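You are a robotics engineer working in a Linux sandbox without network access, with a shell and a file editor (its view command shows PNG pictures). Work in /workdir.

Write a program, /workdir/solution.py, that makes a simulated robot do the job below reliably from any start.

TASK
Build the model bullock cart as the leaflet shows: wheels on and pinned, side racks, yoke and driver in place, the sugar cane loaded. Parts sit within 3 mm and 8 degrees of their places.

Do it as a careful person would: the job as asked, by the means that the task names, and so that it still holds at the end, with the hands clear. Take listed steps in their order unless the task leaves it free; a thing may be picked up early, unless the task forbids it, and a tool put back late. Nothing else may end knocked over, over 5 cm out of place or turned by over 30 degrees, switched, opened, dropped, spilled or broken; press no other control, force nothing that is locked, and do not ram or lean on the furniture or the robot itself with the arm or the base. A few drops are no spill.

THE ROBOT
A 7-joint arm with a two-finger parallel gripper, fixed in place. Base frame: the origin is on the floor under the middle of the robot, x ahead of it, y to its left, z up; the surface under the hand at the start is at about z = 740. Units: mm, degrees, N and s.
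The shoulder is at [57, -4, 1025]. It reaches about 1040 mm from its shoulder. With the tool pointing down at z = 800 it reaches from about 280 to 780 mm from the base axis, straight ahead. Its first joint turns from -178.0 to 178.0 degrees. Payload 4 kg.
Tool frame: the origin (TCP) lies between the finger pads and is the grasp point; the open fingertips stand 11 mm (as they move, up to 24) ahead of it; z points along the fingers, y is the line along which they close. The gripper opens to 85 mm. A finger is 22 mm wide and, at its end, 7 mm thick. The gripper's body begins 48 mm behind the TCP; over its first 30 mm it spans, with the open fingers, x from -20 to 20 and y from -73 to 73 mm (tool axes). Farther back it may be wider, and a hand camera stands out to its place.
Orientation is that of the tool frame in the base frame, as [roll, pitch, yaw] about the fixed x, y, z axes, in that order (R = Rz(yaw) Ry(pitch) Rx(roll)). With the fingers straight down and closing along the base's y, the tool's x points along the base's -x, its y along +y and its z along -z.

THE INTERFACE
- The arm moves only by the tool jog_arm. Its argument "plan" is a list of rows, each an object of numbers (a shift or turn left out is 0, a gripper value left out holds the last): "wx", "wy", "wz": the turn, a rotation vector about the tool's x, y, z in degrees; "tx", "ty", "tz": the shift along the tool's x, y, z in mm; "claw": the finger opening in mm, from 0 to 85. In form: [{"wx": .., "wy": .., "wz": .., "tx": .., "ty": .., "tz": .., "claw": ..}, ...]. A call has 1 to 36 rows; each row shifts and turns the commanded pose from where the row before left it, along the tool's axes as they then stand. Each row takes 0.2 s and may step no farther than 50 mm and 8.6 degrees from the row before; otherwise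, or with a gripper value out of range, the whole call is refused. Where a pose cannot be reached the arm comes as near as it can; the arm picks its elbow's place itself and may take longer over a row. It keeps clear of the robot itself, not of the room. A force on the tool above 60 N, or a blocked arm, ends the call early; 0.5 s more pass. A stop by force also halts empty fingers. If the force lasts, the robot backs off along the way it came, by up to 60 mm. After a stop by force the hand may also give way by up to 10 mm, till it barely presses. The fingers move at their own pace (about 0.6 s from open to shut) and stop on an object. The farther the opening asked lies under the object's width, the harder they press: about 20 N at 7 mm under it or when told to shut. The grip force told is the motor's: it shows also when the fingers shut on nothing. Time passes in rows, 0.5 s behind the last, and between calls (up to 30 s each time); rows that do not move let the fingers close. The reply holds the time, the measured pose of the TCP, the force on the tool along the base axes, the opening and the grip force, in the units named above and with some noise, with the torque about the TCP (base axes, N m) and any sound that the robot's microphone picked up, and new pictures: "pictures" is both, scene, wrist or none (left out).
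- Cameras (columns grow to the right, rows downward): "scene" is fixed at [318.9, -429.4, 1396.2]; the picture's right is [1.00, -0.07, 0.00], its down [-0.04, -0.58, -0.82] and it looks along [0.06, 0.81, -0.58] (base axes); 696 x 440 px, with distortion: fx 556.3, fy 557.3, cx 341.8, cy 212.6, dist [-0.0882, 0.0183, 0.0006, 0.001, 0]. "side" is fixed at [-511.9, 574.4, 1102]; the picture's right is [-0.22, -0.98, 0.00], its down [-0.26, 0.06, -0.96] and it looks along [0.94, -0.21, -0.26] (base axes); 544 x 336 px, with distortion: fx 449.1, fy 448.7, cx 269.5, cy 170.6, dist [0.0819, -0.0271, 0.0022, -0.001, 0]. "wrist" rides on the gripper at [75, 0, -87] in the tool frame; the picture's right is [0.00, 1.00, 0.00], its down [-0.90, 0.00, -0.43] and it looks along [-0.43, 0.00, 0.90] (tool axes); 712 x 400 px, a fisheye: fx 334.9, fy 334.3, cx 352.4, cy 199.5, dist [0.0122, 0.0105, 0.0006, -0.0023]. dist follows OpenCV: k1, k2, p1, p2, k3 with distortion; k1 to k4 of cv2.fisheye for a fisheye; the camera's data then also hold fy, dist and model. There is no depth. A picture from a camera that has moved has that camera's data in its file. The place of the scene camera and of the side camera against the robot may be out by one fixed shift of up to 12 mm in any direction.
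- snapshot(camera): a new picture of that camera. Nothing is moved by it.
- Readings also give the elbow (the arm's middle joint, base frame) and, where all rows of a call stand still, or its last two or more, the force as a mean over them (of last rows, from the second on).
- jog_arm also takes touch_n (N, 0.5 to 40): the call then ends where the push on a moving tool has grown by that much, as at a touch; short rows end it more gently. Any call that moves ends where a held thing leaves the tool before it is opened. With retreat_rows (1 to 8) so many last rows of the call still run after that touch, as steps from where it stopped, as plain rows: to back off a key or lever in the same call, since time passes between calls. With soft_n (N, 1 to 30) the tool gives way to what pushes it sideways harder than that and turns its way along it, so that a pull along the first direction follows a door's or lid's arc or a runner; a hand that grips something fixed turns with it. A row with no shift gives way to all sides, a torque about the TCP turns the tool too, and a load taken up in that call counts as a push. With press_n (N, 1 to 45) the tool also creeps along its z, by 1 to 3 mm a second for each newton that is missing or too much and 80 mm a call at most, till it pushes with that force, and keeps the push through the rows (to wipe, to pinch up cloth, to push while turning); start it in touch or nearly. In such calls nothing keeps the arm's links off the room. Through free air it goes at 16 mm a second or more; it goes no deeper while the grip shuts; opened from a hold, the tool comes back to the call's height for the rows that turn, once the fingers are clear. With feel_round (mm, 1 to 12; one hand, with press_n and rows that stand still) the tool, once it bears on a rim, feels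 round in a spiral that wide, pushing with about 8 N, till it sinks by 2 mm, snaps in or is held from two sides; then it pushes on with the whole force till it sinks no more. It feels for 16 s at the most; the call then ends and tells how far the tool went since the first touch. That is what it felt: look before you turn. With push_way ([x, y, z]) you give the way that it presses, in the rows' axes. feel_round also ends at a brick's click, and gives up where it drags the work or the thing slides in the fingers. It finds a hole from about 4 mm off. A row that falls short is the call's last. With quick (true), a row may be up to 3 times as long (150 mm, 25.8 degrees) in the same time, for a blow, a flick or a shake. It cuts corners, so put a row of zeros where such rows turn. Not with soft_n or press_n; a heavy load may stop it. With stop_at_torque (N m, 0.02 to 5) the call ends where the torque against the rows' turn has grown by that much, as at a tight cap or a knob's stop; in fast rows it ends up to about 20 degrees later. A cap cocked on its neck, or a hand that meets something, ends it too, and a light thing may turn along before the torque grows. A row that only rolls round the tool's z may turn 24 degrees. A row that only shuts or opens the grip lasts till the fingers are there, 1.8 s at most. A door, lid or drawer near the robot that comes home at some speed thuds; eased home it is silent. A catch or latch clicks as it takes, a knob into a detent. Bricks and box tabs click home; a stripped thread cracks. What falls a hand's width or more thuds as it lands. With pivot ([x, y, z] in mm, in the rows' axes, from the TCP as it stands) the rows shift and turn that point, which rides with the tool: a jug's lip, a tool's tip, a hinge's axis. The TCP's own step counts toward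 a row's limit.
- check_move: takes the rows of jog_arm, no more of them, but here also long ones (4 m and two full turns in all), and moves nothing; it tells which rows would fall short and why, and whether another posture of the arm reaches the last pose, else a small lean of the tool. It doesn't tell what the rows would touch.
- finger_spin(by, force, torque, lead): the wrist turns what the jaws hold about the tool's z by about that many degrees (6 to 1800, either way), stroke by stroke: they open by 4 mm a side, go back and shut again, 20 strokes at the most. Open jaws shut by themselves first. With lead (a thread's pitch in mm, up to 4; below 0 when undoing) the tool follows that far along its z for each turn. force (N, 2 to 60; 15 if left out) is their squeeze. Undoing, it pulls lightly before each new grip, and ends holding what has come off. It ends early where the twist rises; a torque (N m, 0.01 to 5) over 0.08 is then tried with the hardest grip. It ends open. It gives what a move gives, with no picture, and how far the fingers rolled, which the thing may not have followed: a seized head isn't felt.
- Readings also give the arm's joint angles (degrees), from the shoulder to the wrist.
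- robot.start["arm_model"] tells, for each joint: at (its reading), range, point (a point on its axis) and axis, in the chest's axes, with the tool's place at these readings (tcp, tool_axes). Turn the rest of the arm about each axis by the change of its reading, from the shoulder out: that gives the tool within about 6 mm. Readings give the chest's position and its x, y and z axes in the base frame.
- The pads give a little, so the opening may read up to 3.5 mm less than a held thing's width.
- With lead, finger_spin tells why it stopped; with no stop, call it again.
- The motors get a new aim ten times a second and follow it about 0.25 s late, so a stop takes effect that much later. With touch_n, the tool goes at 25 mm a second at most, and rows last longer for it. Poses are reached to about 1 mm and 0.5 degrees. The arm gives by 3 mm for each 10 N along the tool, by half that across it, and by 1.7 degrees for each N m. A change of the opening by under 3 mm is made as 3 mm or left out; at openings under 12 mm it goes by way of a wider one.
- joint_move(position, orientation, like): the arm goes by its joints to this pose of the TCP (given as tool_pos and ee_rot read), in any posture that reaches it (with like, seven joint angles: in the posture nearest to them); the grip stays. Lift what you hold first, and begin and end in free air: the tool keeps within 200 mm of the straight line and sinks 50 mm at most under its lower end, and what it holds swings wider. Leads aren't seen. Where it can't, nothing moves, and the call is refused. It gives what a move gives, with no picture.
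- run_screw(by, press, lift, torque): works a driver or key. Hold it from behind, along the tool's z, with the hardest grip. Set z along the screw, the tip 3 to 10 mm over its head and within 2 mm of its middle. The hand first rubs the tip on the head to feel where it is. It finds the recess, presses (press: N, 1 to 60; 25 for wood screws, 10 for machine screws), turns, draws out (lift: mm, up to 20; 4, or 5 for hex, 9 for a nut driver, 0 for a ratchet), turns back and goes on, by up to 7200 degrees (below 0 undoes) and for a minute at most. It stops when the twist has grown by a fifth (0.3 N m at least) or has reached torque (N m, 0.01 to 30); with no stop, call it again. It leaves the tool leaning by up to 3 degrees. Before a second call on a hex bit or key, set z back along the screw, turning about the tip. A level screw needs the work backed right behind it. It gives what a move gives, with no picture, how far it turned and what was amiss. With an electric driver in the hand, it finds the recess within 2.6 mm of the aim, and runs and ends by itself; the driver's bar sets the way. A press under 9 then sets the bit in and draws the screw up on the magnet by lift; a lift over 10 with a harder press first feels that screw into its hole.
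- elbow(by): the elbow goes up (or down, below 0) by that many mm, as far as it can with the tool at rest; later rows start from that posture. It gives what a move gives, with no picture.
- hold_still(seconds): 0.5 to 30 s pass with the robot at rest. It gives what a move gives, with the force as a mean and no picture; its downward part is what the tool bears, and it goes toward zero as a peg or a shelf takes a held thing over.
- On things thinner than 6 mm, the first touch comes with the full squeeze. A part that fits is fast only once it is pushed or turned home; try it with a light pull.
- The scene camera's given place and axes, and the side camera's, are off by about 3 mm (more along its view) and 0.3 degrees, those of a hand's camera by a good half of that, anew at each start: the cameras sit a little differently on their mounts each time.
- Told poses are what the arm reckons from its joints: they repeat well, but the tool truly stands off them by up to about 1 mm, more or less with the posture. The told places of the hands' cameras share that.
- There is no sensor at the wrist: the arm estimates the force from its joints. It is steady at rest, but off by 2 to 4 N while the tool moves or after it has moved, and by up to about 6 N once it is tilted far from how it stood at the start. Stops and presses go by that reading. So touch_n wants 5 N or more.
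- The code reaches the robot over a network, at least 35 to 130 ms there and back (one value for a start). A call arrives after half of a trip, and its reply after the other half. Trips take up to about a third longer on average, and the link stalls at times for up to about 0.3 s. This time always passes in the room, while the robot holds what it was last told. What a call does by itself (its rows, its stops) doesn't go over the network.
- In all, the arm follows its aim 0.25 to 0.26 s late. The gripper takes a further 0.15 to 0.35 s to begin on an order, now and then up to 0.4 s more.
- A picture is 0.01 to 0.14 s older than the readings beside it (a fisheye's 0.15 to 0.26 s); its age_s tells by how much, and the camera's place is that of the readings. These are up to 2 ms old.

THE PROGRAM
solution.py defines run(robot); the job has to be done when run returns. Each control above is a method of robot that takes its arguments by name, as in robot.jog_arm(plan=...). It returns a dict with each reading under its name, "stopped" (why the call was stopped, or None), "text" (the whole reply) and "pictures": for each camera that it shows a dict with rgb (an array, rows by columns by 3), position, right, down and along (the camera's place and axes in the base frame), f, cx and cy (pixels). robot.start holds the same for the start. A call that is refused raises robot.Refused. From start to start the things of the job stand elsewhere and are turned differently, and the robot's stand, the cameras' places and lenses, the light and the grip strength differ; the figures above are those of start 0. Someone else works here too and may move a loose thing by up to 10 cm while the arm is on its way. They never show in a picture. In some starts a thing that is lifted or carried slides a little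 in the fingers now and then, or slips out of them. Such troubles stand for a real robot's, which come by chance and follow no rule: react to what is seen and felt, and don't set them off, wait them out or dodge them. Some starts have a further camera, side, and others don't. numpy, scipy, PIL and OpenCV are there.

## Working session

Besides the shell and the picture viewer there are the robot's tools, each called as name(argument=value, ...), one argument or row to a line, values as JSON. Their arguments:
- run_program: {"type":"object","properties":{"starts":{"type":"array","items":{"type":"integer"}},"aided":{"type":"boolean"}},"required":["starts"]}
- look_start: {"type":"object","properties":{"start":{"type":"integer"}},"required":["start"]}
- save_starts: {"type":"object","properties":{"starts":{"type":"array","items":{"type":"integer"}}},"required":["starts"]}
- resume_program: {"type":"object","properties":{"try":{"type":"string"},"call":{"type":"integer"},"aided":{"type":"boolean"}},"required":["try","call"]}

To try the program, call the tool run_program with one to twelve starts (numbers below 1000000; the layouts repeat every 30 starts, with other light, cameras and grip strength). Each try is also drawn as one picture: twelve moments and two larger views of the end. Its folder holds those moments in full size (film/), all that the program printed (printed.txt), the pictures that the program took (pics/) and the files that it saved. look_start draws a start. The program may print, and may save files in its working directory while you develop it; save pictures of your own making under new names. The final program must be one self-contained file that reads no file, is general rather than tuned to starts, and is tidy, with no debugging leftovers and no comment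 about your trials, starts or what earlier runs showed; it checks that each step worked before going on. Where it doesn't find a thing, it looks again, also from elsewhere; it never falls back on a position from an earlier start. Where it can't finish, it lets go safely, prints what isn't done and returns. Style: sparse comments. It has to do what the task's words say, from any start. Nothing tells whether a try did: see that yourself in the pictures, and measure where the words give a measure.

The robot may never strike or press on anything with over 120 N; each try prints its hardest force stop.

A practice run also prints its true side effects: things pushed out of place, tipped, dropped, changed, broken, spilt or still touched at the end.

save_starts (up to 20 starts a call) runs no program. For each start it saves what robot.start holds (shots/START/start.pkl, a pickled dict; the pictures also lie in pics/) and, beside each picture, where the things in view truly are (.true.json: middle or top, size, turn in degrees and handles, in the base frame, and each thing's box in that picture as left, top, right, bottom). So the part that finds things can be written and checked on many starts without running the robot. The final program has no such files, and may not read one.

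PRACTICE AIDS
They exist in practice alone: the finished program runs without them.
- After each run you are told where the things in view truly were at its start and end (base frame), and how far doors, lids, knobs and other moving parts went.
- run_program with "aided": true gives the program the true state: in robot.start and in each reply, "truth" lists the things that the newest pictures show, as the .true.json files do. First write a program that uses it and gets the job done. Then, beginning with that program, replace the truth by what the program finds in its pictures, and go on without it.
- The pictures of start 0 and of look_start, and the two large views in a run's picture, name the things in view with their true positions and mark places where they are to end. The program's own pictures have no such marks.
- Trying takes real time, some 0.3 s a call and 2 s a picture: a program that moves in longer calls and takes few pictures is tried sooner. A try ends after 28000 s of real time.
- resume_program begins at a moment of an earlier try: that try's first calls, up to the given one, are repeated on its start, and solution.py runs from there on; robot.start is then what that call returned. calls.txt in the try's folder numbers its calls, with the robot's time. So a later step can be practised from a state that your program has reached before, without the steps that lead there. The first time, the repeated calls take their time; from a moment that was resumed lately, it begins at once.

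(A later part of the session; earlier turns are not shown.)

```bash
cd /workdir; python3 - <<'E'
import json,glob
seen={}
for f in sorted(glob.glob('shots/*/pics/*.true.json')):
    for t in json.load(open(f))['things']:
        k=(t['name'],tuple(t['size']))
        if k not in seen:
            seen[k]=1; print(f,t)
E
python3 - <<'E'
import pickle,numpy as np
for i in range(30):
    s=pickle.load(open(f'/workdir/shots/{i}/start.pkl','rb'))
    p=s['pictures']
    w=p['wrist']
    from scipy.spatial.transform import Rotation as Ro
    R=Ro.from_euler('xyz',s['ee_rot'],degrees=True).as_matrix()
    print(i,p['scene']['position'],round(p['scene']['f']),p['side']['position'],'w',np.round(R.T@(w['position']-s['tool_pos']),1),np.round(R.T@w['along'],2),w['f'],w['rgb'].shape,s['ee_rot'],np.round(s['joint angles']).astype(int))
E
```

```text
shots/0/pics/000_scene.true.json {'name': 'model cart with bullocks', 'centre': [358.0, 360.0, 786.0], 'size': [176.0, 310.0, 92.0], 'yaw': -48.0, 'tilt': 0, 'foot_top_z': [740.0, 832.0], 'box': [237, 183, 425, 327]}
shots/0/pics/000_scene.true.json {'name': 'cart wheel', 'centre': [24.0, 479.0, 782.0], 'size': [24.0, 85.0, 85.0], 'yaw': 14.0, 'tilt': 34, 'foot_top_z': [723.0, 841.0], 'box': [151, 188, 166, 232]}
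shots/0/pics/000_scene.true.json {'name': 'brass linch pin', 'centre': [71.0, 559.0, 760.0], 'size': [12.0, 12.0, 28.0], 'yaw': -45.0, 'tilt': 0, 'foot_top_z': [746.0, 774.0], 'box': [186, 189, 193, 197]}
shots/0/pics/000_scene.true.json {'name': 'side rack', 'centre': [556.0, 264.0, 773.0], 'size': [8.0, 104.0, 46.0], 'yaw': -38.0, 'tilt': 0, 'foot_top_z': [750.0, 796.0], 'box': [438, 247, 471, 298]}
shots/0/pics/000_scene.true.json {'name': 'yoke', 'centre': [511.0, 127.0, 774.0], 'size': [120.0, 18.0, 13.0], 'yaw': -38.0, 'tilt': 0, 'foot_top_z': [768.0, 781.0], 'box': [410, 317, 487, 358]}
shots/0/pics/000_scene.true.json {'name': 'driver doll', 'centre': [427.0, 92.0, 770.0], 'size': [23.0, 23.0, 59.0], 'yaw': 80.0, 'tilt': 0, 'foot_top_z': [740.0, 799.0], 'box': [386, 343, 403, 377]}
shots/0/pics/000_scene.true.json {'name': 'sugar cane bundle', 'centre': [666.0, 170.0, 780.0], 'size': [34.0, 128.0, 30.0], 'yaw': -38.0, 'tilt': 0, 'foot_top_z': [765.0, 795.0], 'box': [515, 275, 561, 342]}
shots/0/pics/000_scene.true.json {'name': 'load board', 'centre': [585.0, 165.0, 754.0], 'size': [240.0, 280.0, 28.0], 'yaw': -38.0, 'tilt': 0, 'foot_top_z': [740.0, 768.0], 'box': [374, 248, 588, 434]}
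shots/10/pics/000_scene.true.json {'name': 'wheel board', 'centre': [117.0, 620.0, 750.0], 'size': [240.0, 280.0, 20.0], 'yaw': -41.0, 'tilt': 0, 'foot_top_z': [740.0, 760.0], 'box': [257, 86, 411, 181]}
shots/22/pics/000_scene.true.json {'name': 'bullock cart leaflet', 'centre': [609.0, 589.0, 873.0], 'size': [420.0, 193.0, 265.0], 'yaw': -48.0, 'tilt': 0, 'foot_top_z': [740.0, 1005.0], 'box': [374, -2, 600, 245]}
0 [ 318.9 -429.4 1396.2] 556 [-511.9  574.4 1102. ] w [ 76.    0.6 -87.1] [-0.43  0.    0.9 ] 334.9 (400, 712, 3) [-179.9, 0.0, -180.0] [-38  23 -77  84  23  90 142]
1 [-206.8  559.  1565.5] 421 [ 369.8 -567.9 1085.6] w [ 76.2  -0.3 -87.4] [-0.43 -0.    0.9 ] 334.9 (400, 712, 3) [-179.9, 0.0, 180.0] [-23  24 -66  82  22  88 138]
2 [-240.8  337.8 1550.5] 452 [ 550.4 -458.2 1194.9] w [ 75.6   0.2 -87.3] [-0.43  0.    0.9 ] 334.9 (400, 712, 3) [-180.0, 0.0, -180.0] [ 60  18  -3  87   1  76 117]
3 [ 640.8 -368.5 1562.9] 529 [ 1040.6 -1155.1  1579.9] w [ 75.8   0.6 -87.2] [-0.43  0.    0.9 ] 334.9 (400, 712, 3) [179.9, 0.0, -180.0] [ 66  19  -2  91   0  70 113]
4 [ 736.1 -176.5 1583.9] 457 [-337.6  660.  1208.6] w [ 75.8  -1.1 -87.5] [-0.43 -0.    0.9 ] 334.9 (400, 712, 3) [-180.0, 0.0, 179.9] [88  8  0 91  0 80 92]
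5 [ 729.6 -435.6 1431.3] 512 [-402.7  346.1 1240.5] w [ 75.9  -0.3 -87. ] [-0.43 -0.    0.9 ] 334.9 (400, 712, 3) [-180.0, 0.0, 180.0] [ 47  15  -2  88   0  77 132]
6 [ 337.4 -410.2 1970.3] 556 [-276.5  971.6 1104.6] w [ 74.6  -0.5 -87.4] [-0.43  0.    0.9 ] 334.9 (400, 712, 3) [-180.0, 0.0, -180.0] [ 51  17  -1  93   0  70 128]
7 [-590.9  412.8 1784.2] 556 [ 547.5 -473.  1121.8] w [ 75.8   0.7 -87.2] [-0.43  0.    0.9 ] 334.9 (400, 712, 3) [-180.0, 0.1, 180.0] [-39  23 -79  87  23  89 141]
8 [ 480.7 -317.4 1613.6] 555 [ 384.6 -596.3 1084.9] w [ 74.5  -0.7 -87.3] [-0.43  0.    0.9 ] 334.9 (400, 712, 3) [-179.9, 0.0, 179.9] [91  9  0 91  0 81 89]
9 [-283.9  716.3 1653.5] 410 [-637.2  645.8 1173.8] w [ 75.2   0.8 -87.2] [-0.43 -0.    0.9 ] 334.9 (400, 712, 3) [180.0, 0.0, -180.0] [-15  20 -44  95  15  71 148]
10 [ 611.9 -200.6 1511.6] 538 [ 632.  -782.6 1177.4] w [ 75.6  -0.6 -87.5] [-0.43 -0.    0.9 ] 334.9 (400, 712, 3) [180.0, 0.0, 180.0] [86 21 -3 84  1 75 91]
11 [-373.6  595.6 1903.1] 556 [-419.9  762.7 1077.9] w [ 74.3  -0.2 -87.1] [-0.43 -0.    0.9 ] 334.9 (400, 712, 3) [180.0, 0.0, 180.0] [ 55  18  -3  93   1  69 122]
12 [-469.6  552.5 1847.3] 556 [-394.   800.4 1160.3] w [ 76.2  -0.4 -87.5] [-0.43 -0.    0.9 ] 334.9 (400, 712, 3) [179.9, 0.0, -180.0] [  4  16 -34  86   9  80 142]
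13 [ 342.7 -323.8 1463.7] 556 [-1100.3   984.5  1506.6] w [ 76.   -0.5 -87.2] [-0.43  0.    0.9 ] 334.9 (400, 712, 3) [-180.0, 0.0, 180.0] [ 67  20  -3  91   1  70 110]
14 [-879.7  970.8 1921.6] 556 [ 661.3 -488.3 1288.7] w [ 74.2  -0.2 -87.2] [-0.43 -0.    0.9 ] 334.9 (400, 712, 3) [180.0, 0.0, -180.0] [ 28  16 -15  89   4  76 137]
15 [-323.9  470.2 1368.9] 494 [-1047.5   829.1  1368.5] w [ 76.2   0.4 -87.3] [-0.43 -0.    0.9 ] 334.9 (400, 712, 3) [-179.9, 0.0, -179.9] [  17   29   44   80  -20   79 -152]
16 [ 758.1 -206.9 1556.9] 476 [-389.7  699.6 1317.4] w [ 75.8  -0.6 -87. ] [-0.43 -0.    0.9 ] 334.9 (400, 712, 3) [180.0, 0.0, -180.0] [ 60  15   4  79  -1  86 123]
17 [-443.4  630.4 1653.6] 556 [-344.9  299.8 1143.9] w [ 74.2  -0.7 -87.3] [-0.43  0.    0.9 ] 334.9 (400, 712, 3) [-180.0, 0.0, 180.0] [-34  25 -64  92  23  78 147]
18 [ 735.7 -546.6 1748. ] 556 [-849.2  906.7 1134.2] w [ 75.4  -1.5 -87.1] [-0.43 -0.    0.9 ] 334.9 (400, 712, 3) [-180.0, 0.0, -179.9] [89  8 -2 87  0 85 90]
19 [-382.4  388.9 1434.4] 519 [ 704.2 -316.  1279.7] w [ 74.9   0.9 -87.3] [-0.43  0.    0.9 ] 334.9 (400, 712, 3) [-179.9, -0.1, 180.0] [  2  16 -34  87   9  80 143]
20 [-137.9  421.4 1583.5] 442 [-666.9  663.6 1273.9] w [ 74.9  -0.9 -87.3] [-0.43 -0.    0.9 ] 334.9 (400, 712, 3) [180.0, 0.1, -180.0] [118 -38  78  96  37  93 139]
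21 [ -30.4  514.  1642.4] 452 [ 740.5 -588.8 1180.5] w [ 74.7   0.9 -87. ] [-0.43 -0.    0.9 ] 334.9 (400, 712, 3) [179.9, 0.0, -179.9] [-28  33 -56  83  27  78 151]
22 [ 484.  -302.9 1597. ] 556 [-524.   315.  1082.6] w [ 74.4  -0.3 -87.2] [-0.43 -0.    0.9 ] 334.9 (400, 712, 3) [179.9, 0.0, -180.0] [ 61  18   0  92   0  70 119]
23 [-307.6  846.3 1367.3] 428 [ 469.2 -468.3 1244.4] w [ 75.3   0.7 -87.4] [-0.43 -0.    0.9 ] 334.9 (400, 712, 3) [179.9, 0.0, -180.0] [-43  36 -89  82  36  96 139]
24 [ 525.3 -181.3 1696.5] 460 [ 879.4 -806.3 1141.8] w [ 76.2   0.2 -87.1] [-0.43  0.    0.9 ] 334.9 (400, 712, 3) [-180.0, 0.0, 179.9] [ 51  17  -1  93   0  70 128]
25 [ 560.9 -385.3 1553.5] 474 [-393.4  507.4 1071.9] w [ 74.6   0.4 -87. ] [-0.43  0.    0.9 ] 334.9 (400, 712, 3) [-179.9, 0.0, -180.0] [85  8 -2 88  0 84 93]
26 [-638.6  748.9 1598.1] 556 [ 570.5 -352.7 1231.2] w [ 75.    1.1 -87.3] [-0.43 -0.    0.9 ] 334.9 (400, 712, 3) [-180.0, 0.0, 180.0] [ 17  28 -22  75  10  80 141]
27 [ 520.2 -546.6 1877.8] 556 [ 667.5 -521.4 1271.7] w [ 75.8   1.  -87.1] [-0.43 -0.    0.9 ] 334.9 (400, 712, 3) [-180.0, -0.1, -180.0] [ 52  22   0  86   0  72 129]
28 [-201.7  271.5 1473.4] 513 [ 563.4 -518.5 1251.6] w [ 75.4  -0.9 -87. ] [-0.43 -0.    0.9 ] 334.9 (400, 712, 3) [-180.0, 0.1, 180.0] [  4  15 -30  81   7  86 146]
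29 [ 492.8 -627.4 1810.7] 556 [-569.1  583.2 1083.3] w [ 76.    0.2 -87.4] [-0.43  0.    0.9 ] 334.9 (400, 712, 3) [180.0, 0.0, 180.0] [ 66  25  -2  82   1  73 112]
```

```bash
mkdir -p /workdir/dev; cd /workdir; cat > dev/base0.py <<'E'
import numpy as np, pickle
from scipy.spatial.transform import Rotation as Rot
def unit(v):
    v=np.asarray(v,float); return v/np.linalg.norm(v)
def rz(a): return Rot.from_euler('z',a,degrees=True).as_matrix()
def down(psi):
    return rz(psi)@np.diag([1.,-1.,-1.])
def lookR(along,xhint):
    # tool orientation whose camera looks along `along`
    a=unit(along); r=unit(np.cross(a,xhint)); d=np.cross(a,r)
    C=np.column_stack([r,d,a])
    Ct=np.column_stack([[0,1,0],unit([-.9,0,-.43]),unit([-.43,0,.9])])
    return C@Ct.T
CAM=np.array([75,0,-87.])
class Arm:
    def __init__(s,robot):
        s.r=robot; s.take(robot.start); s.n=0
    def take(s,o):
        s.o=o; s.p=np.array(o['tool_pos'],float); s.R=Rot.from_euler('xyz',o['ee_rot'],degrees=True).as_matrix(); return o
    def rows(s,p,R,step=40,turn=8,claw=None):
        p=np.array(p,float)
        w=Rot.from_matrix(s.R.T@R).as_rotvec(degrees=True)
        n=max(1,int(np.ceil(max(np.linalg.norm(p-s.p)/step,np.linalg.norm(w)/turn))))
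        out=[];Rk=s.R
        for k in range(n):
            t=Rk.T@(p-s.p)/n
            r=dict(tx=t[0],ty=t[1],tz=t[2],wx=w[0]/n,wy=w[1]/n,wz=w[2]/n)
            if claw is not None: r['claw']=claw
            out.append({a:float(b) for a,b in r.items()}); Rk=Rk@Rot.from_rotvec(w/n,degrees=True).as_matrix()
        return out
    def go(s,p,R=None,step=40,turn=8,claw=None,**kw):
        R=s.R if R is None else R
        rows=s.rows(p,R,step,turn,claw)
        while rows:
            o=s.take(s.r.jog_arm(plan=rows[:36],**kw)); rows=rows[36:]
            if o['stopped']: print('STOP',o['stopped']); break
        e=Rot.from_matrix(s.R.T@R).magnitude()*57.3
        print('go',np.round(p,1),'err',np.round(s.p-p,1),round(e,1),'F',o['contact_force'],'w',o['gripper_width'],'j',np.round(o['joint angles']).astype(int))
        return o
    def snap(s,name,cam='wrist'):
        o=s.r.snapshot(camera=cam)
        pickle.dump(dict(pic=o['pictures'][cam],truth=o.get('truth'),p=s.p,R=s.R,w=s.o['gripper_width']),open(f'{name}.pkl','wb'))
        return o
    def view(s,name,target,along,dist,xhint,**kw):
        R=lookR(along,xhint); c=np.array(target,float)-unit(along)*dist
        s.go(c-R@CAM,R,**kw); return s.snap(name)
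def things(o,name): return [t for t in o['truth'] if name in t['name']]
E
cat dev/base0.py > solution.py; cat >> solution.py <<'E'
def run(robot):
    a=Arm(robot)
    c=things(robot.start,'model')[0]
    C=np.array(c['centre'][:2]+[740.]); Q=rz(c['yaw'])
    W=lambda *v: C+Q@np.array(v,float)
    D=lambda *v: Q@np.array(v,float)
    a.go(W(0,-50,330),down(c['yaw']-100+360))
    a.snap('first')
    for i,(x,z) in enumerate([(-110,190),(0,190),(110,190),(110,80),(0,80),(-110,80)]):
        a.view(f'leaf{i}',W(x-15,300+(z-133)*0.6,z),D(0,0.8,-0.6),230,D(0,-0.6,-0.8) )
    a.go(W(0,0,330),a.R)
    print(robot.snapshot(camera='scene')['text'])
E
```

```text
(no output)
```

run_program(
  starts=[0],
  aided=true,
)

```text
start 0: the program ran to its end; ended at 16 s after 16 calls; force stops 0; side effects: none; picture: runs/003_start0/film.png
truly, at the start (base frame, mm): model cart with bullocks middle [358.0, 360.0, 786.0], turned -48.0 degrees; cart wheel middle [24.0, 479.0, 782.0], turned 14.0 degrees; brass linch pin middle [71.0, 559.0, 760.0], turned -45.0 degrees; cart wheel middle [230.0, 577.0, 788.0], turned -45.0 degrees; brass linch pin middle [426.0, 596.0, 754.0], turned -54.0 degrees; side rack middle [556.0, 264.0, 773.0], turned -38.0 degrees; side rack middle [603.0, 227.0, 773.0], turned -38.0 degrees; yoke middle [511.0, 127.0, 774.0], turned -38.0 degrees; driver doll middle [427.0, 92.0, 770.0], turned 80.0 degrees; sugar cane bundle middle [666.0, 170.0, 780.0], turned -38.0 degrees; load board middle [585.0, 165.0, 754.0], turned -38.0 degrees
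truly, at the end (base frame, mm): model cart with bullocks middle [358.0, 360.0, 786.0], turned -48.0 degrees; cart wheel middle [24.0, 479.0, 782.0], turned 14.0 degrees; brass linch pin middle [71.0, 559.0, 760.0], turned -45.0 degrees; cart wheel middle [230.0, 577.0, 788.0], turned -45.0 degrees; brass linch pin middle [426.0, 596.0, 754.0], turned -54.0 degrees; side rack middle [556.0, 264.0, 773.0], turned -38.0 degrees; side rack middle [603.0, 227.0, 773.0], turned -38.0 degrees; yoke middle [511.0, 127.0, 774.0], turned -38.0 degrees; driver doll middle [427.0, 92.0, 770.0], turned 80.0 degrees; sugar cane bundle middle [666.0, 170.0, 780.0], turned -38.0 degrees; bullock cart leaflet middle [594.0, 614.0, 873.0], turned -48.0 degrees; load board middle [585.0, 165.0, 754.0], turned -38.0 degrees; wheel board middle [152.0, 583.0, 750.0], turned -45.0 degrees
go [ 320.8  326.5 1070. ] err [-1.1  0.6 -0.3] 0.3 F [0.6, -0.5, -0.9] w 85.3 j [  8  31 -73  83  29  88 132]
go [ 465.3  624.8 1025.6] err [ 0.7 -0.1  1.4] 0.3 F [1.4, -1.3, -1.0] w 85.3 j [ 42  54 -56  49  60  72 139]
go [ 538.9  543.1 1025.6] err [-0.7  0.9  0.3] 0.3 F [1.1, 0.9, -0.1] w 85.3 j [ 28  51 -59  57  57  67 145]
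go [ 612.5  461.3 1025.6] err [ 0.8 -1.   0.8] 0.4 F [-0.4, -0.6, 0.3] w 85.3 j [ 15  51 -63  59  56  65 155]
go [563.5 417.2 915.6] err [ 0.3 -0.9 -0.1] 0.3 F [-0.3, 0.9, -1.0] w 85.3 j [  8  50 -58  86  64  47 138]
go [489.9 498.9 915.6] err [0.5 0.7 1.2] 0.2 F [-1.3, 0.3, -0.7] w 85.3 j [ 22  49 -54  84  65  49 126]
go [416.3 580.7 915.6] err [ 0.  -0.1 -0. ] 0.2 F [-0.2, 1.0, -0.7] w 85.3 j [ 37  51 -52  78  67  55 118]
go [ 358.  360. 1070.] err [ 0.3  0.1 -0.3] 0.3 F [2.0, 0.3, -1.7] w 85.3 j [-10  20 -84 103  41  54 135]
taken
```

```bash
cd /workdir; ls runs/003_start0 runs/003_start0/pics; cat runs/003_start0/calls.txt | head -8; cat > dev/mont.py <<'E'
import sys,pickle,cv2,numpy as np
def load(f):
    if f.endswith('.pkl'): return pickle.load(open(f,'rb'))['pic']['rgb'][:,:,::-1]
    return cv2.imread(f)
out=sys.argv[1]; cols=int(sys.argv[2]); sc=float(sys.argv[3])
ims=[load(f) for f in sys.argv[4:]]
ims=[cv2.resize(i,None,fx=sc,fy=sc,interpolation=cv2.INTER_CUBIC if sc>1 else cv2.INTER_AREA) for i in ims]
h=max(i.shape[0] for i in ims); w=max(i.shape[1] for i in ims)
ims=[cv2.copyMakeBorder(i,0,h-i.shape[0],0,w-i.shape[1],0) for i in ims]
while len(ims)%cols: ims.append(ims[0]*0)
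cv2.imwrite(out,np.vstack([np.hstack(ims[k:k+cols]) for k in range(0,len(ims),cols)]))
E
cd runs/003_start0; python3 ../../dev/mont.py /workdir/pics/a.png 2 1 leaf?.pkl
```

```text
runs/003_start0:
calls.txt
film
film.png
first.pkl
leaf0.pkl
leaf1.pkl
leaf2.pkl
leaf3.pkl
leaf4.pkl
leaf5.pkl
pics
printed.txt
solution.py

runs/003_start0/pics:
000_scene.json
000_scene.png
000_side.json
000_side.png
000_wrist.json
000_wrist.png
002_wrist.json
002_wrist.png
004_wrist.json
004_wrist.png
007_wrist.json
007_wrist.png
009_wrist.json
009_wrist.png
011_wrist.json
011_wrist.png
014_wrist.json
014_wrist.png
016_wrist.json
016_wrist.png
018_scene.json
018_scene.png
1 2.1 s jog_arm
2 2.2 s snapshot
3 4.6 s jog_arm
4 4.8 s snapshot
5 6.8 s jog_arm
6 6.9 s snapshot
7 8.9 s jog_arm
8 9.0 s snapshot
```

View /workdir/pics/a.png

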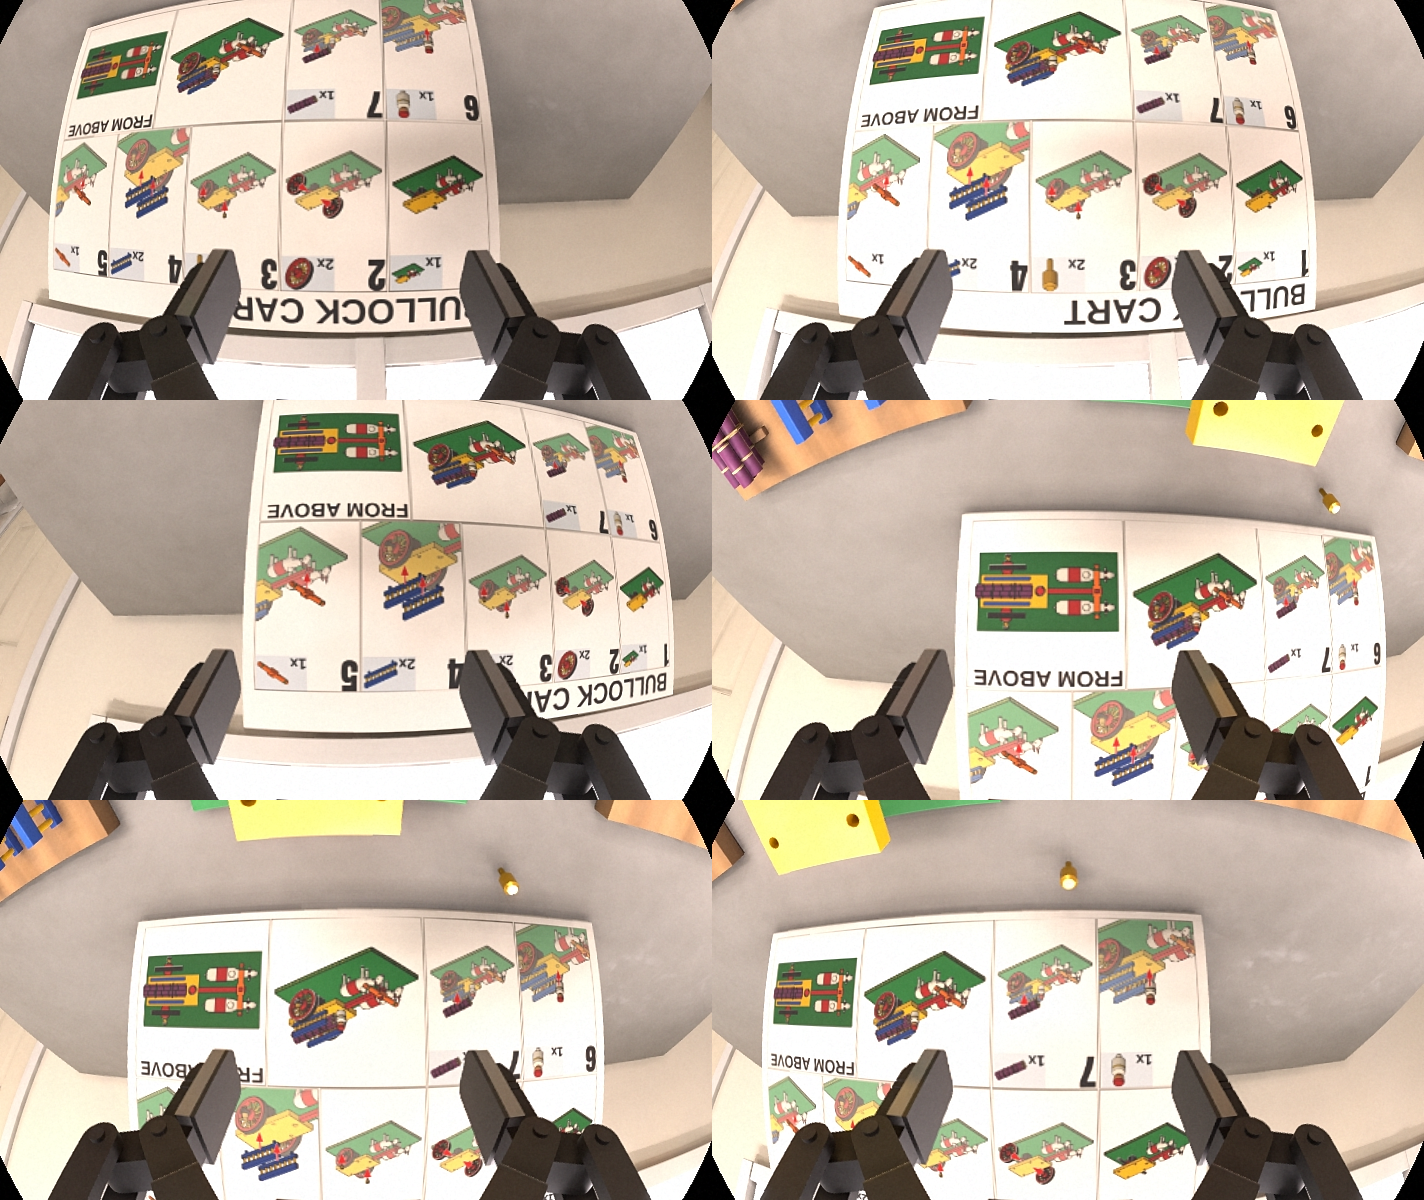

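```bash
cd /workdir; cat dev/base0.py > solution.py; cat >> solution.py <<'E'
def run(robot):
    a=Arm(robot)
    c=things(robot.start,'model')[0]
    C=np.array(c['centre'][:2]+[740.]); Q=rz(c['yaw'])
    W=lambda *v: C+Q@np.array(v,float)
    D=lambda *v: Q@np.array(v,float)
    a.go(W(0,-50,330),down(c['yaw']-100+360))
    for i,(x,z) in enumerate([(-150,165),(-30,165),(90,165),(110,55),(0,55),(-140,55)]):
        a.view(f'leaf{i}',W(x-15,249+z*0.51,z),D(0,0.7,-0.7),150,D(0,-0.7,-0.7) )
    a.go(W(0,0,300),a.R)
    y=c['yaw']
    a.go(W(0,0,300),down(y+180))
    # cart views
    a.view('cart0',W(0,90,70),D(0,0,-1),170,D(-1,0,0))
    a.view('cart1',W(0,-60,70),D(0,0,-1),170,D(-1,0,0))
    a.view('cart2',W(-60,90,50),D(1,0,-0.5),170,D(-1,0,-2))if 0 else None
    a.go(W(0,0,300),down(y+90))
    a.view('cart3',W(0,90,70),D(0,0,-1),160,D(0,1,0))
    a.view('cart4',W(-60,90,60),D(0,-1,-1),150,D(0,1,-1))
    a.view('cart5',W(60,90,60),D(0,-1,-1),150,D(0,1,-1))
    a.view('cart6',W(0,-100,70),D(0,-.5,-1),150,D(0,1,-1))
    a.go(W(0,0,300),down(y+90))
    a.go(W(0,0,300),down(y))
    a.view('cart7',W(60,90,60),D(-1,0,-1),150,D(1,0,-1))
    a.view('cart8',W(0,-90,60),D(-1,0,-1),160,D(1,0,-1))
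    a.go(W(0,0,300),down(y))
    for k,nm in enumerate(['side rack','yoke','sugar','driver']):
        t=things(robot.start,nm)[0]; P=np.array(t['centre']); q=rz(t['yaw'] if nm!='driver' else y)
        for j,(al,xh) in enumerate([((0,0,-1),(1,0,0)),((-1,0,-1),(1,0,-1)),((0,-1,-1),(0,1,-1))]):
            a.view(f'part{k}{j}',P,q@al,150,q@xh)
        a.go(P+[0,0,200],down(y))
    a.go(W(0,0,300),down(y+90))
    t=things(robot.start,'wheel')[1]; P=np.array(t['centre']); q=rz(t['yaw'])
    for j,(al,xh) in enumerate([((0,0,-1),(0,1,0)),((-1,0,-1),(1,0,-1)),((0,-1,-1),(0,1,-1)),((1,0,-1),(-1,0,-1))]):
        a.go(P+[0,0,200],down(t['yaw']+90))
        a.view(f'wheel{j}',P,q@al,170,q@xh)
    a.go(P+[0,0,200],down(y+90))
    for k,t in enumerate(things(robot.start,'pin')):
        P=np.array(t['centre'])
        a.go(P+[0,0,200],down(y+90))
        a.view(f'pin{k}',P,D(-1,0,-1),140,D(1,0,-1))
        a.go(P+[0,0,200],down(y+90))
E
```

```text
(no output)
```

run_program(
  starts=[0],
  aided=true,
)

```text
start 0: the program ran to its end; ended at 139 s after 85 calls; force stops 0; side effects: none; picture: runs/004_start0/film.png
truly, at the start (base frame, mm): model cart with bullocks middle [358.0, 360.0, 786.0], turned -48.0 degrees; cart wheel middle [24.0, 479.0, 782.0], turned 14.0 degrees; brass linch pin middle [71.0, 559.0, 760.0], turned -45.0 degrees; cart wheel middle [230.0, 577.0, 788.0], turned -45.0 degrees; brass linch pin middle [426.0, 596.0, 754.0], turned -54.0 degrees; side rack middle [556.0, 264.0, 773.0], turned -38.0 degrees; side rack middle [603.0, 227.0, 773.0], turned -38.0 degrees; yoke middle [511.0, 127.0, 774.0], turned -38.0 degrees; driver doll middle [427.0, 92.0, 770.0], turned 80.0 degrees; sugar cane bundle middle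 [666.0, 170.0, 780.0], turned -38.0 degrees; load board middle [585.0, 165.0, 754.0], turned -38.0 degrees
truly, at the end (base frame, mm): model cart with bullocks middle [358.0, 360.0, 786.0], turned -48.0 degrees; cart wheel middle [24.0, 479.0, 782.0], turned 14.0 degrees; brass linch pin middle [71.0, 559.0, 760.0], turned -45.0 degrees; cart wheel middle [230.0, 577.0, 788.0], turned -45.0 degrees; brass linch pin middle [426.0, 596.0, 754.0], turned -54.0 degrees; side rack middle [556.0, 264.0, 773.0], turned -38.0 degrees; side rack middle [603.0, 227.0, 773.0], turned -38.0 degrees; yoke middle [511.0, 127.0, 774.0], turned -38.0 degrees; driver doll middle [427.0, 92.0, 770.0], turned 80.0 degrees; sugar cane bundle middle [666.0, 170.0, 780.0], turned -38.0 degrees; bullock cart leaflet middle [594.0, 614.0, 873.0], turned -48.0 degrees; wheel board middle [152.0, 583.0, 750.0], turned -45.0 degrees
.6 819.2] err [ 0.4 -0.4 -0.2] 0.5 F [-1.1, 0.2, -3.2] w 85.3 j [ 27  48  -4  83  38  46 -94]
go [671.  166.1 829. ] err [ 0.2  0.9 -0.2] 0.5 F [1.3, -0.7, -0.5] w 85.3 j [  2  70 -27  33  10  92 -53]
go [669.9 175.  829. ] err [-0.4 -0.2 -0.4] 0.2 F [2.2, 0.9, -2.4] w 85.3 j [ 30  84 111  19 -94 116  45]
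go [666. 170. 980.] err [-0.2  0.7  0.3] 0.1 F [1.5, -0.7, -1.6] w 85.3 j [ 38  63  85  46 -67 105 -38]
go [406.8 114.4 809.2] err [-0.4 -2.2  1.2] 0.2 F [1.6, 0.8, -1.8] w 85.3 j [ 90  78  98 129 -72  63  -8]
go [431.3  87.3 819. ] err [ 0.7  0.2 -0.3] 0.2 F [2.2, -1.2, -0.8] w 85.3 j [ 45  62  78 108 -63  91   8]
go [431.7  96.3 819. ] err [0.1 0.  0.2] 0.3 F [3.1, 0.3, 0.0] w 85.3 j [ 59  58  69 100 -41  74  65]
go [427.  92. 970.] err [-0.7  1.1  0. ] 0.5 F [2.3, -1.3, -1.1] w 85.3 j [ 69  52 105 107 -50  91  -4]
go [ 358.  360. 1040.] err [-0.9 -1.2  0.8] 0.2 F [-0.1, -0.9, -0.6] w 85.3 j [ 94  44  89  82 -44  96  32]
go [230. 577. 988.] err [ 0.2 -0.4  1.6] 0.2 F [0.5, -0.4, -0.8] w 85.3 j [ 99  58  82  54 -60 102   1]
go [208.7 555.7 847.2] err [ 0.2 -0.3 -0.7] 0.2 F [-0.3, -0.6, 0.7] w 85.3 j [112  44  45 102 -35  26  -7]
go [230. 577. 988.] err [-1.4  0.3 -0.2] 0.1 F [1.0, -1.5, -1.5] w 85.3 j [ 83  44  23  54 -16  85 -20]
go [244.5 562.5 851.2] err [ 0.2  0.1 -0.2] 0.4 F [1.2, -0.3, 1.1] w 85.3 j [ 78  47  30  81 -47  62 -77]
go [230. 577. 988.] err [-0.1 -0.2  0.2] 0.3 F [0.4, -0.9, -2.2] w 85.3 j [ 82  44  21  54 -14  84 -20]
go [244.5 591.5 851.2] err [-0.2 -0.5 -0.1] 0.2 F [0.8, 0.4, -0.7] w 85.3 j [ 72  71  17  22 -23 106 -21]
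go [230. 577. 988.] err [ 0.  -0.6 -0.6] 0.2 F [-0.2, -0.2, 0.3] w 85.3 j [ 83  44  22  54 -15  85 -20]
go [215.5 591.5 851.2] err [-0.7  0.6  0.9] 0.4 F [0.4, -1.2, -2.7] w 85.3 j [86 61 10 45  7 86 54]
go [230. 577. 988.] err [ 0.2 -0.8 -0.5] 0.4 F [-0.2, -2.0, -3.1] w 85.3 j [ 83  44  23  54 -16  84 -22]
go [ 71. 559. 960.] err [ 1.   0.6 -0.3] 0.3 F [1.9, -1.0, 0.8] w 85.3 j [100  39  23  69 -14  76 -36]
go [ 70.5 559.5 802. ] err [-2.4 -0.4  1.7] 0.1 F [3.7, -0.6, 0.1] w 85.3 j [ 98  44  26  98 -55  42 -85]
go [ 71. 559. 960.] err [ 1.7  0.1 -0.9] 0.3 F [3.2, -1.3, 0.0] w 85.3 j [100  39  22  69 -14  75 -36]
go [426. 596. 954.] err [-0.6 -1.8 -0.6] 0.4 F [0.1, 0.2, -0.5] w 85.3 j [ 59  70  22   3 -21 107 -16]
go [425.5 596.5 796. ] err [1.  0.8 0.3] 0.3 F [1.3, -0.3, -0.4] w 85.3 j [ 65  71  49  45 -66  82 -76]
go [426. 596. 954.] err [-1.8 -1.  -0.8] 0.5 F [1.9, 0.1, -0.3] w 85.3 j [ 60  70  65   2 -64 109 -16]
```

```bash
cd /workdir/runs/004_start0; python3 - <<'E'
import pickle,cv2,numpy as np
ims=[pickle.load(open(f'leaf{i}.pkl','rb'))['pic']['rgb'][::-1,::-1,::-1] for i in range(6)]
ims=[cv2.resize(i[80:380,130:590],None,fx=1.6,fy=1.6,interpolation=cv2.INTER_CUBIC) for i in ims]
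cv2.imwrite('/workdir/pics/a.png',np.vstack([np.hstack(ims[k:k+2]) for k in (0,2,4)]))
E
python3 ../../dev/mont.py /workdir/pics/b.png 2 1 cart?.pkl; head -30 printed.txt
```

```text
go [ 320.8  326.5 1070. ] err [-0.9  0.6 -0.6] 0.2 F [0.4, -0.6, -1.2] w 85.3 j [  8  31 -73  83  29  88 132]
go [490.4 701.3 954. ] err [-12.6 -28.1   9.5] 1.1 F [1.6, -0.8, -1.5] w 85.3 j [ 60  72 -50   1  56  90 161]
go [570.7 612.1 954. ] err [ 0.6 -0.3 -0.5] 0.3 F [1.8, 0.6, -1.2] w 85.3 j [ 47  70 -55  13  57  83 165]
go [651.  522.9 954. ] err [-0.1  0.6  0.3] 0.2 F [0.2, 0.0, 0.8] w 85.3 j [ 34  68 -56  22  54  80 170]
go [622.7 470.5 844. ] err [-0.2 -0.2 -0.2] 0.3 F [1.4, 0.5, -2.6] w 85.3 j [ 19  66 -56  59  61  59 152]
go [549.1 552.3 844. ] err [ 0.9 -0.3  0.1] 0.5 F [1.8, 0.9, -0.9] w 85.3 j [ 30  66 -55  56  62  62 144]
go [455.4 656.3 844. ] err [-0.5  0.1  0.8] 0.3 F [2.5, 0.4, -0.4] w 85.3 j [ 47  69 -52  45  62  66 137]
go [ 358.  360. 1040.] err [ 1.2 -0.7  0.3] 0.3 F [0.7, -1.0, -0.5] w 85.3 j [ -2  28 -80  99  42  62 134]
go [ 358.  360. 1040.] err [0.3 0.1 0.1] 0.2 F [1.2, 1.5, -0.2] w 85.3 j [ 21  30 -50  78  23  82  62]
go [445.1 397.8 869.2] err [-0.9  0.3  0.1] 0.4 F [2.1, -1.1, 0.1] w 85.3 j [  7  57 -53  77  19  62  80]
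go [333.6 297.4 869.2] err [-0.8  0.3 -0.3] 0.3 F [3.1, 0.6, -0.7] w 85.3 j [ -8  45 -58 109  16  45  79]
go [ 358.  360. 1040.] err [0.  0.5 0. ] 0.2 F [1.0, -0.3, -1.2] w 85.3 j [ 33  25 -28  79  12  79 -19]
go [402.5 400.  859.2] err [-0.2  0.2 -0.3] 0.4 F [1.2, -1.4, 1.6] w 85.3 j [ 40  31 -16 113  46  16 -53]
go [389.5 469.1 849. ] err [0.1 0.7 1.3] 0.4 F [2.5, -2.0, -1.1] w 85.3 j [ 49  62 -13  43   7  94 -16]
go [469.8 379.9 849. ] err [ 0.3 -1.2 -1.2] 0.3 F [1.0, 1.1, 0.5] w 85.3 j [ 38  60 -12  48   9  92  -5]
go [276.7 286.8 858.5] err [-1.  -0.1 -0.3] 0.3 F [1.5, -1.5, -2.1] w 85.3 j [ 41  24 -15 117   9  40 -21]
go [ 358.  360. 1040.] err [ 0.6  0.6 -0.5] 0.2 F [0.4, -1.7, -0.4] w 85.3 j [ 40  24 -16  79   6  79 -14]
go [ 358.  360. 1040.] err [-0.3  0.8 -0.3] 0.4 F [0.6, 0.0, -0.5] w 85.3 j [ 52  22   2  80  -1  78 -98]
go [469.3 370.9 849. ] err [-0.5 -1.  -0.4] 0.3 F [1.9, -2.8, -0.6] w 85.3 j [ 29  46  -4  78 -18  61 -70]
go [300.1 289.8 856.1] err [-0.6 -0.4  0.6] 0.3 F [2.7, -0.5, 0.6] w 85.3 j [ 28  27  -8 117 -24  41 -65]
go [ 358.  360. 1040.] err [ 1.  -0.8 -0.5] 0.5 F [0.1, -2.3, -1.4] w 85.3 j [ 50  22   0  80   0  78 -98]
go [532.2 282.6 812.2] err [-0.3 -0.1  0. ] 0.3 F [0.8, 1.0, 0.6] w 85.3 j [  52   46   11   91   26   43 -101]
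go [561.  260.1 822. ] err [-0.1  0.3  0.6] 0.5 F [2.4, -2.6, -0.1] w 85.3 j [ 11  56 -17  65  -3  70 -58]
go [559.9 269.  822. ] err [ 0.1 -1.2 -0.3] 0.5 F [2.4, 0.3, 0.5] w 85.3 j [ 23  64 -25  48  26  91   9]
go [556. 264. 973.] err [-0.8  0.   0.2] 0.2 F [0.7, -0.7, -1.3] w 85.3 j [ 24  38  -7  66   4  76 -79]
go [487.2 145.6 813.2] err [ 0.5  0.  -0.2] 0.2 F [0.7, 0.2, -1.2] w 85.3 j [  45   36   14  116   39   26 -107]
go [516.  123.1 823. ] err [0.1 1.1 0.1] 0.3 F [2.3, -0.7, -0.3] w 85.3 j [ -7  49 -24  84   4  64 -52]
go [514.9 132.  823. ] err [ 0.4 -0.1 -0.2] 0.2 F [2.3, 0.3, -0.2] w 85.3 j [  4  54 -35  79  35  77   5]
go [511. 127. 974.] err [-0.3  0.   0.5] 0.2 F [1.7, -2.7, -2.2] w 85.3 j [  3  27 -20  87  10  68 -72]
go [642.2 188.6 819.2] err [ 0.4 -0.4 -0.2] 0.5 F [-1.1, 0.2, -3.2] w 85.3 j [ 27  48  -4  83  38  46 -94]
```

View /workdir/pics/a.png

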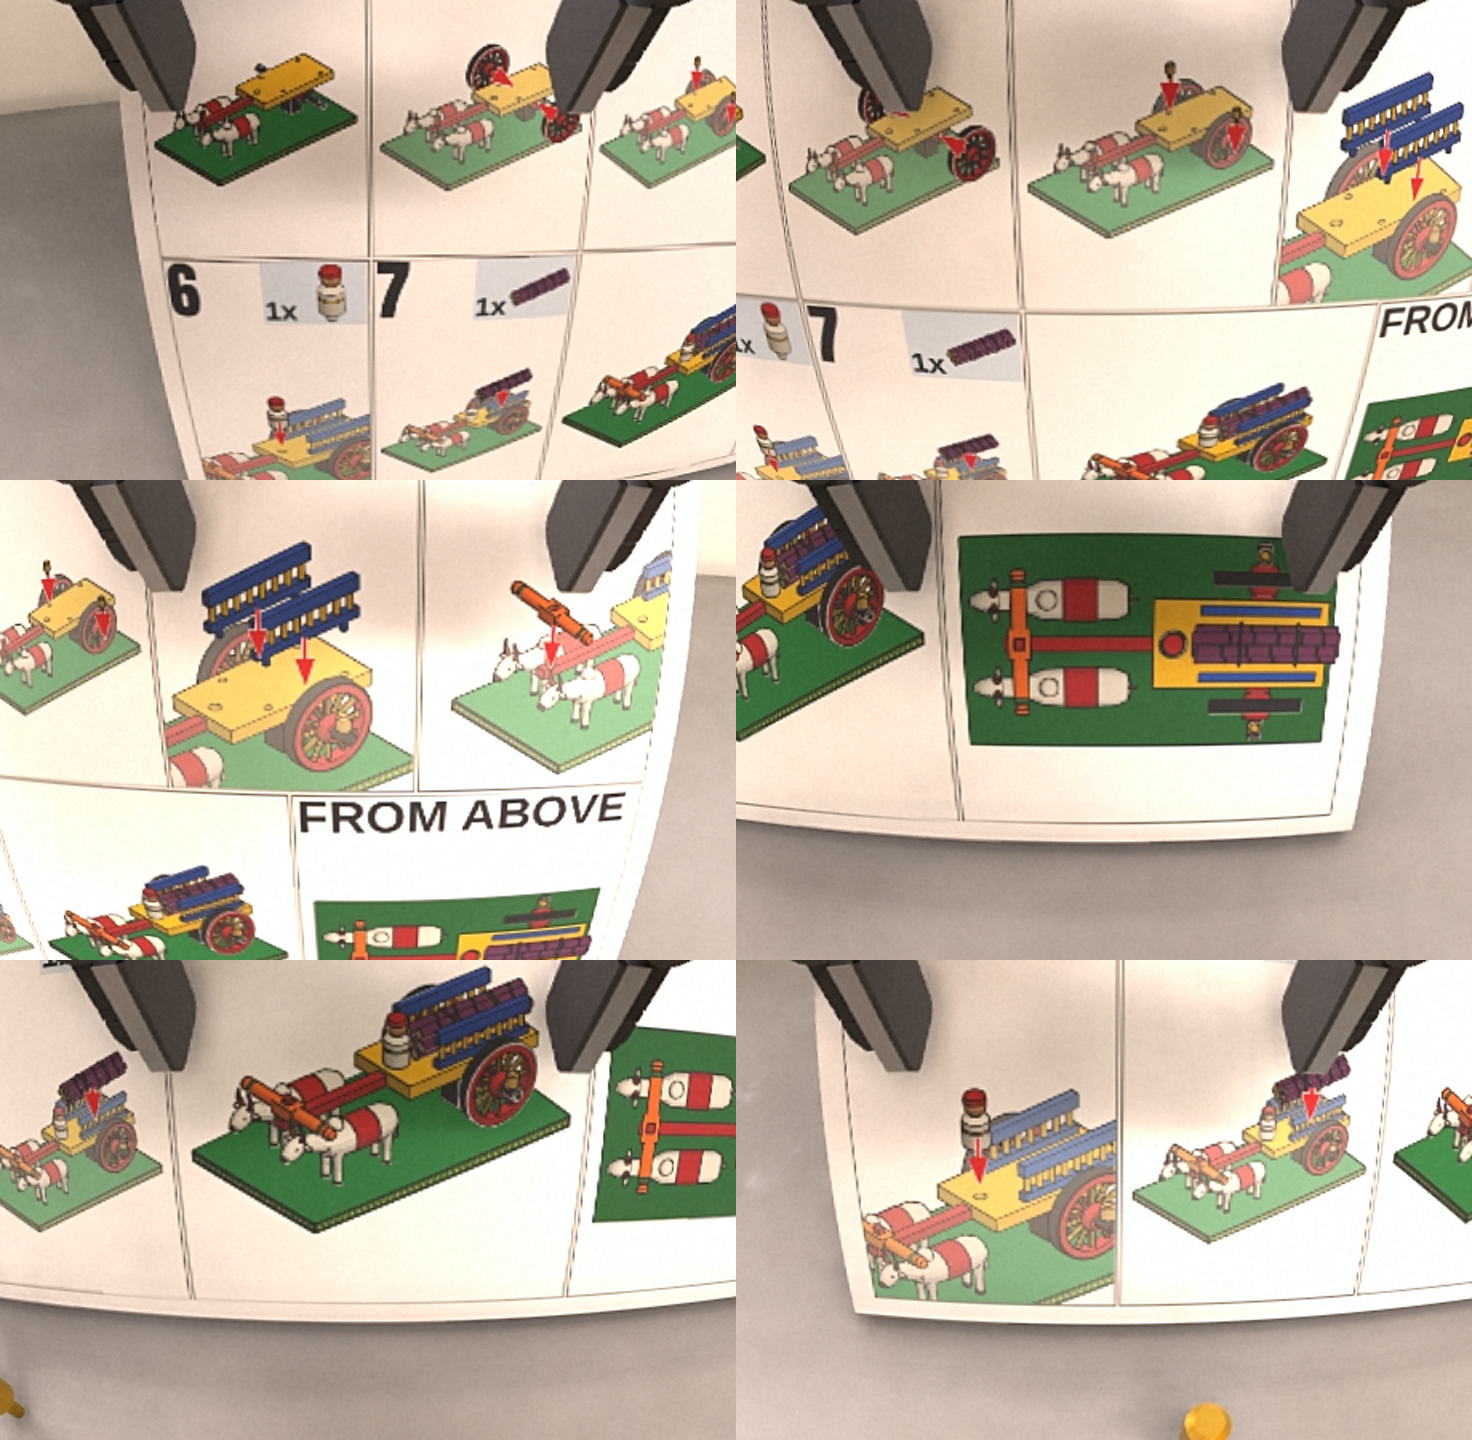

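View /workdir/pics/b.png

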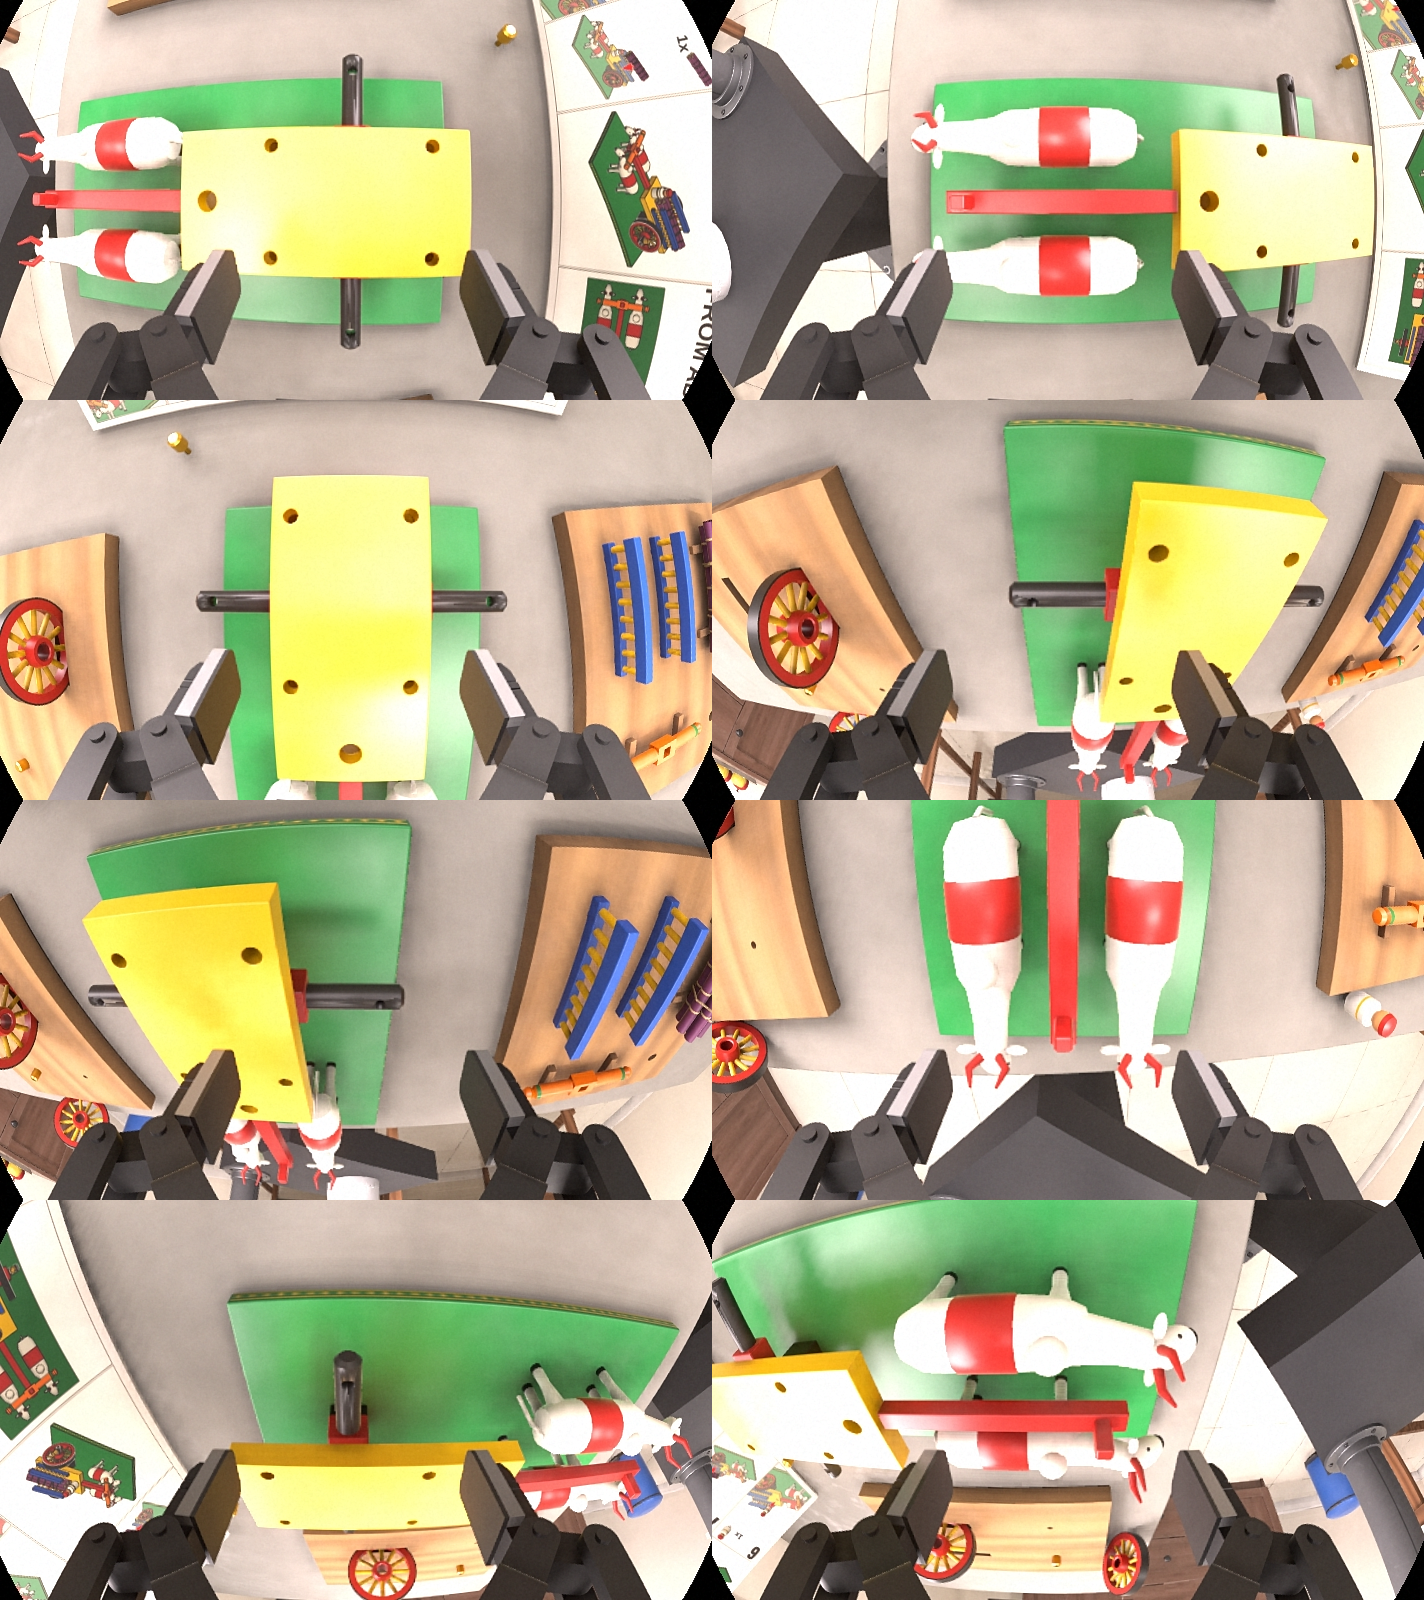

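```bash
cd /workdir/runs/004_start0; python3 - <<'E'
import pickle,cv2,numpy as np
names=['part00','part01','part02','part10','part11','part12','part20','part21','part22','part30','part31','part32','wheel0','wheel1','wheel2','wheel3','pin0','pin1']
ims=[pickle.load(open(f'{n}.pkl','rb'))['pic']['rgb'][:,:,::-1] for n in names]
o=[cv2.resize(i[50:350,192:512],None,fx=1.5,fy=1.5,interpolation=cv2.INTER_CUBIC) for i in ims]
cv2.imwrite('/workdir/pics/a.png',np.vstack([np.hstack(o[k:k+3]) for k in (0,3,6)]))
o=[cv2.resize(i[100:300,245:459],(480,450),interpolation=cv2.INTER_CUBIC) for i in ims]
cv2.imwrite('/workdir/pics/b.png',np.vstack([np.hstack(o[k:k+3]) for k in (9,12,15)]))
E
```

```text
(no output)
```

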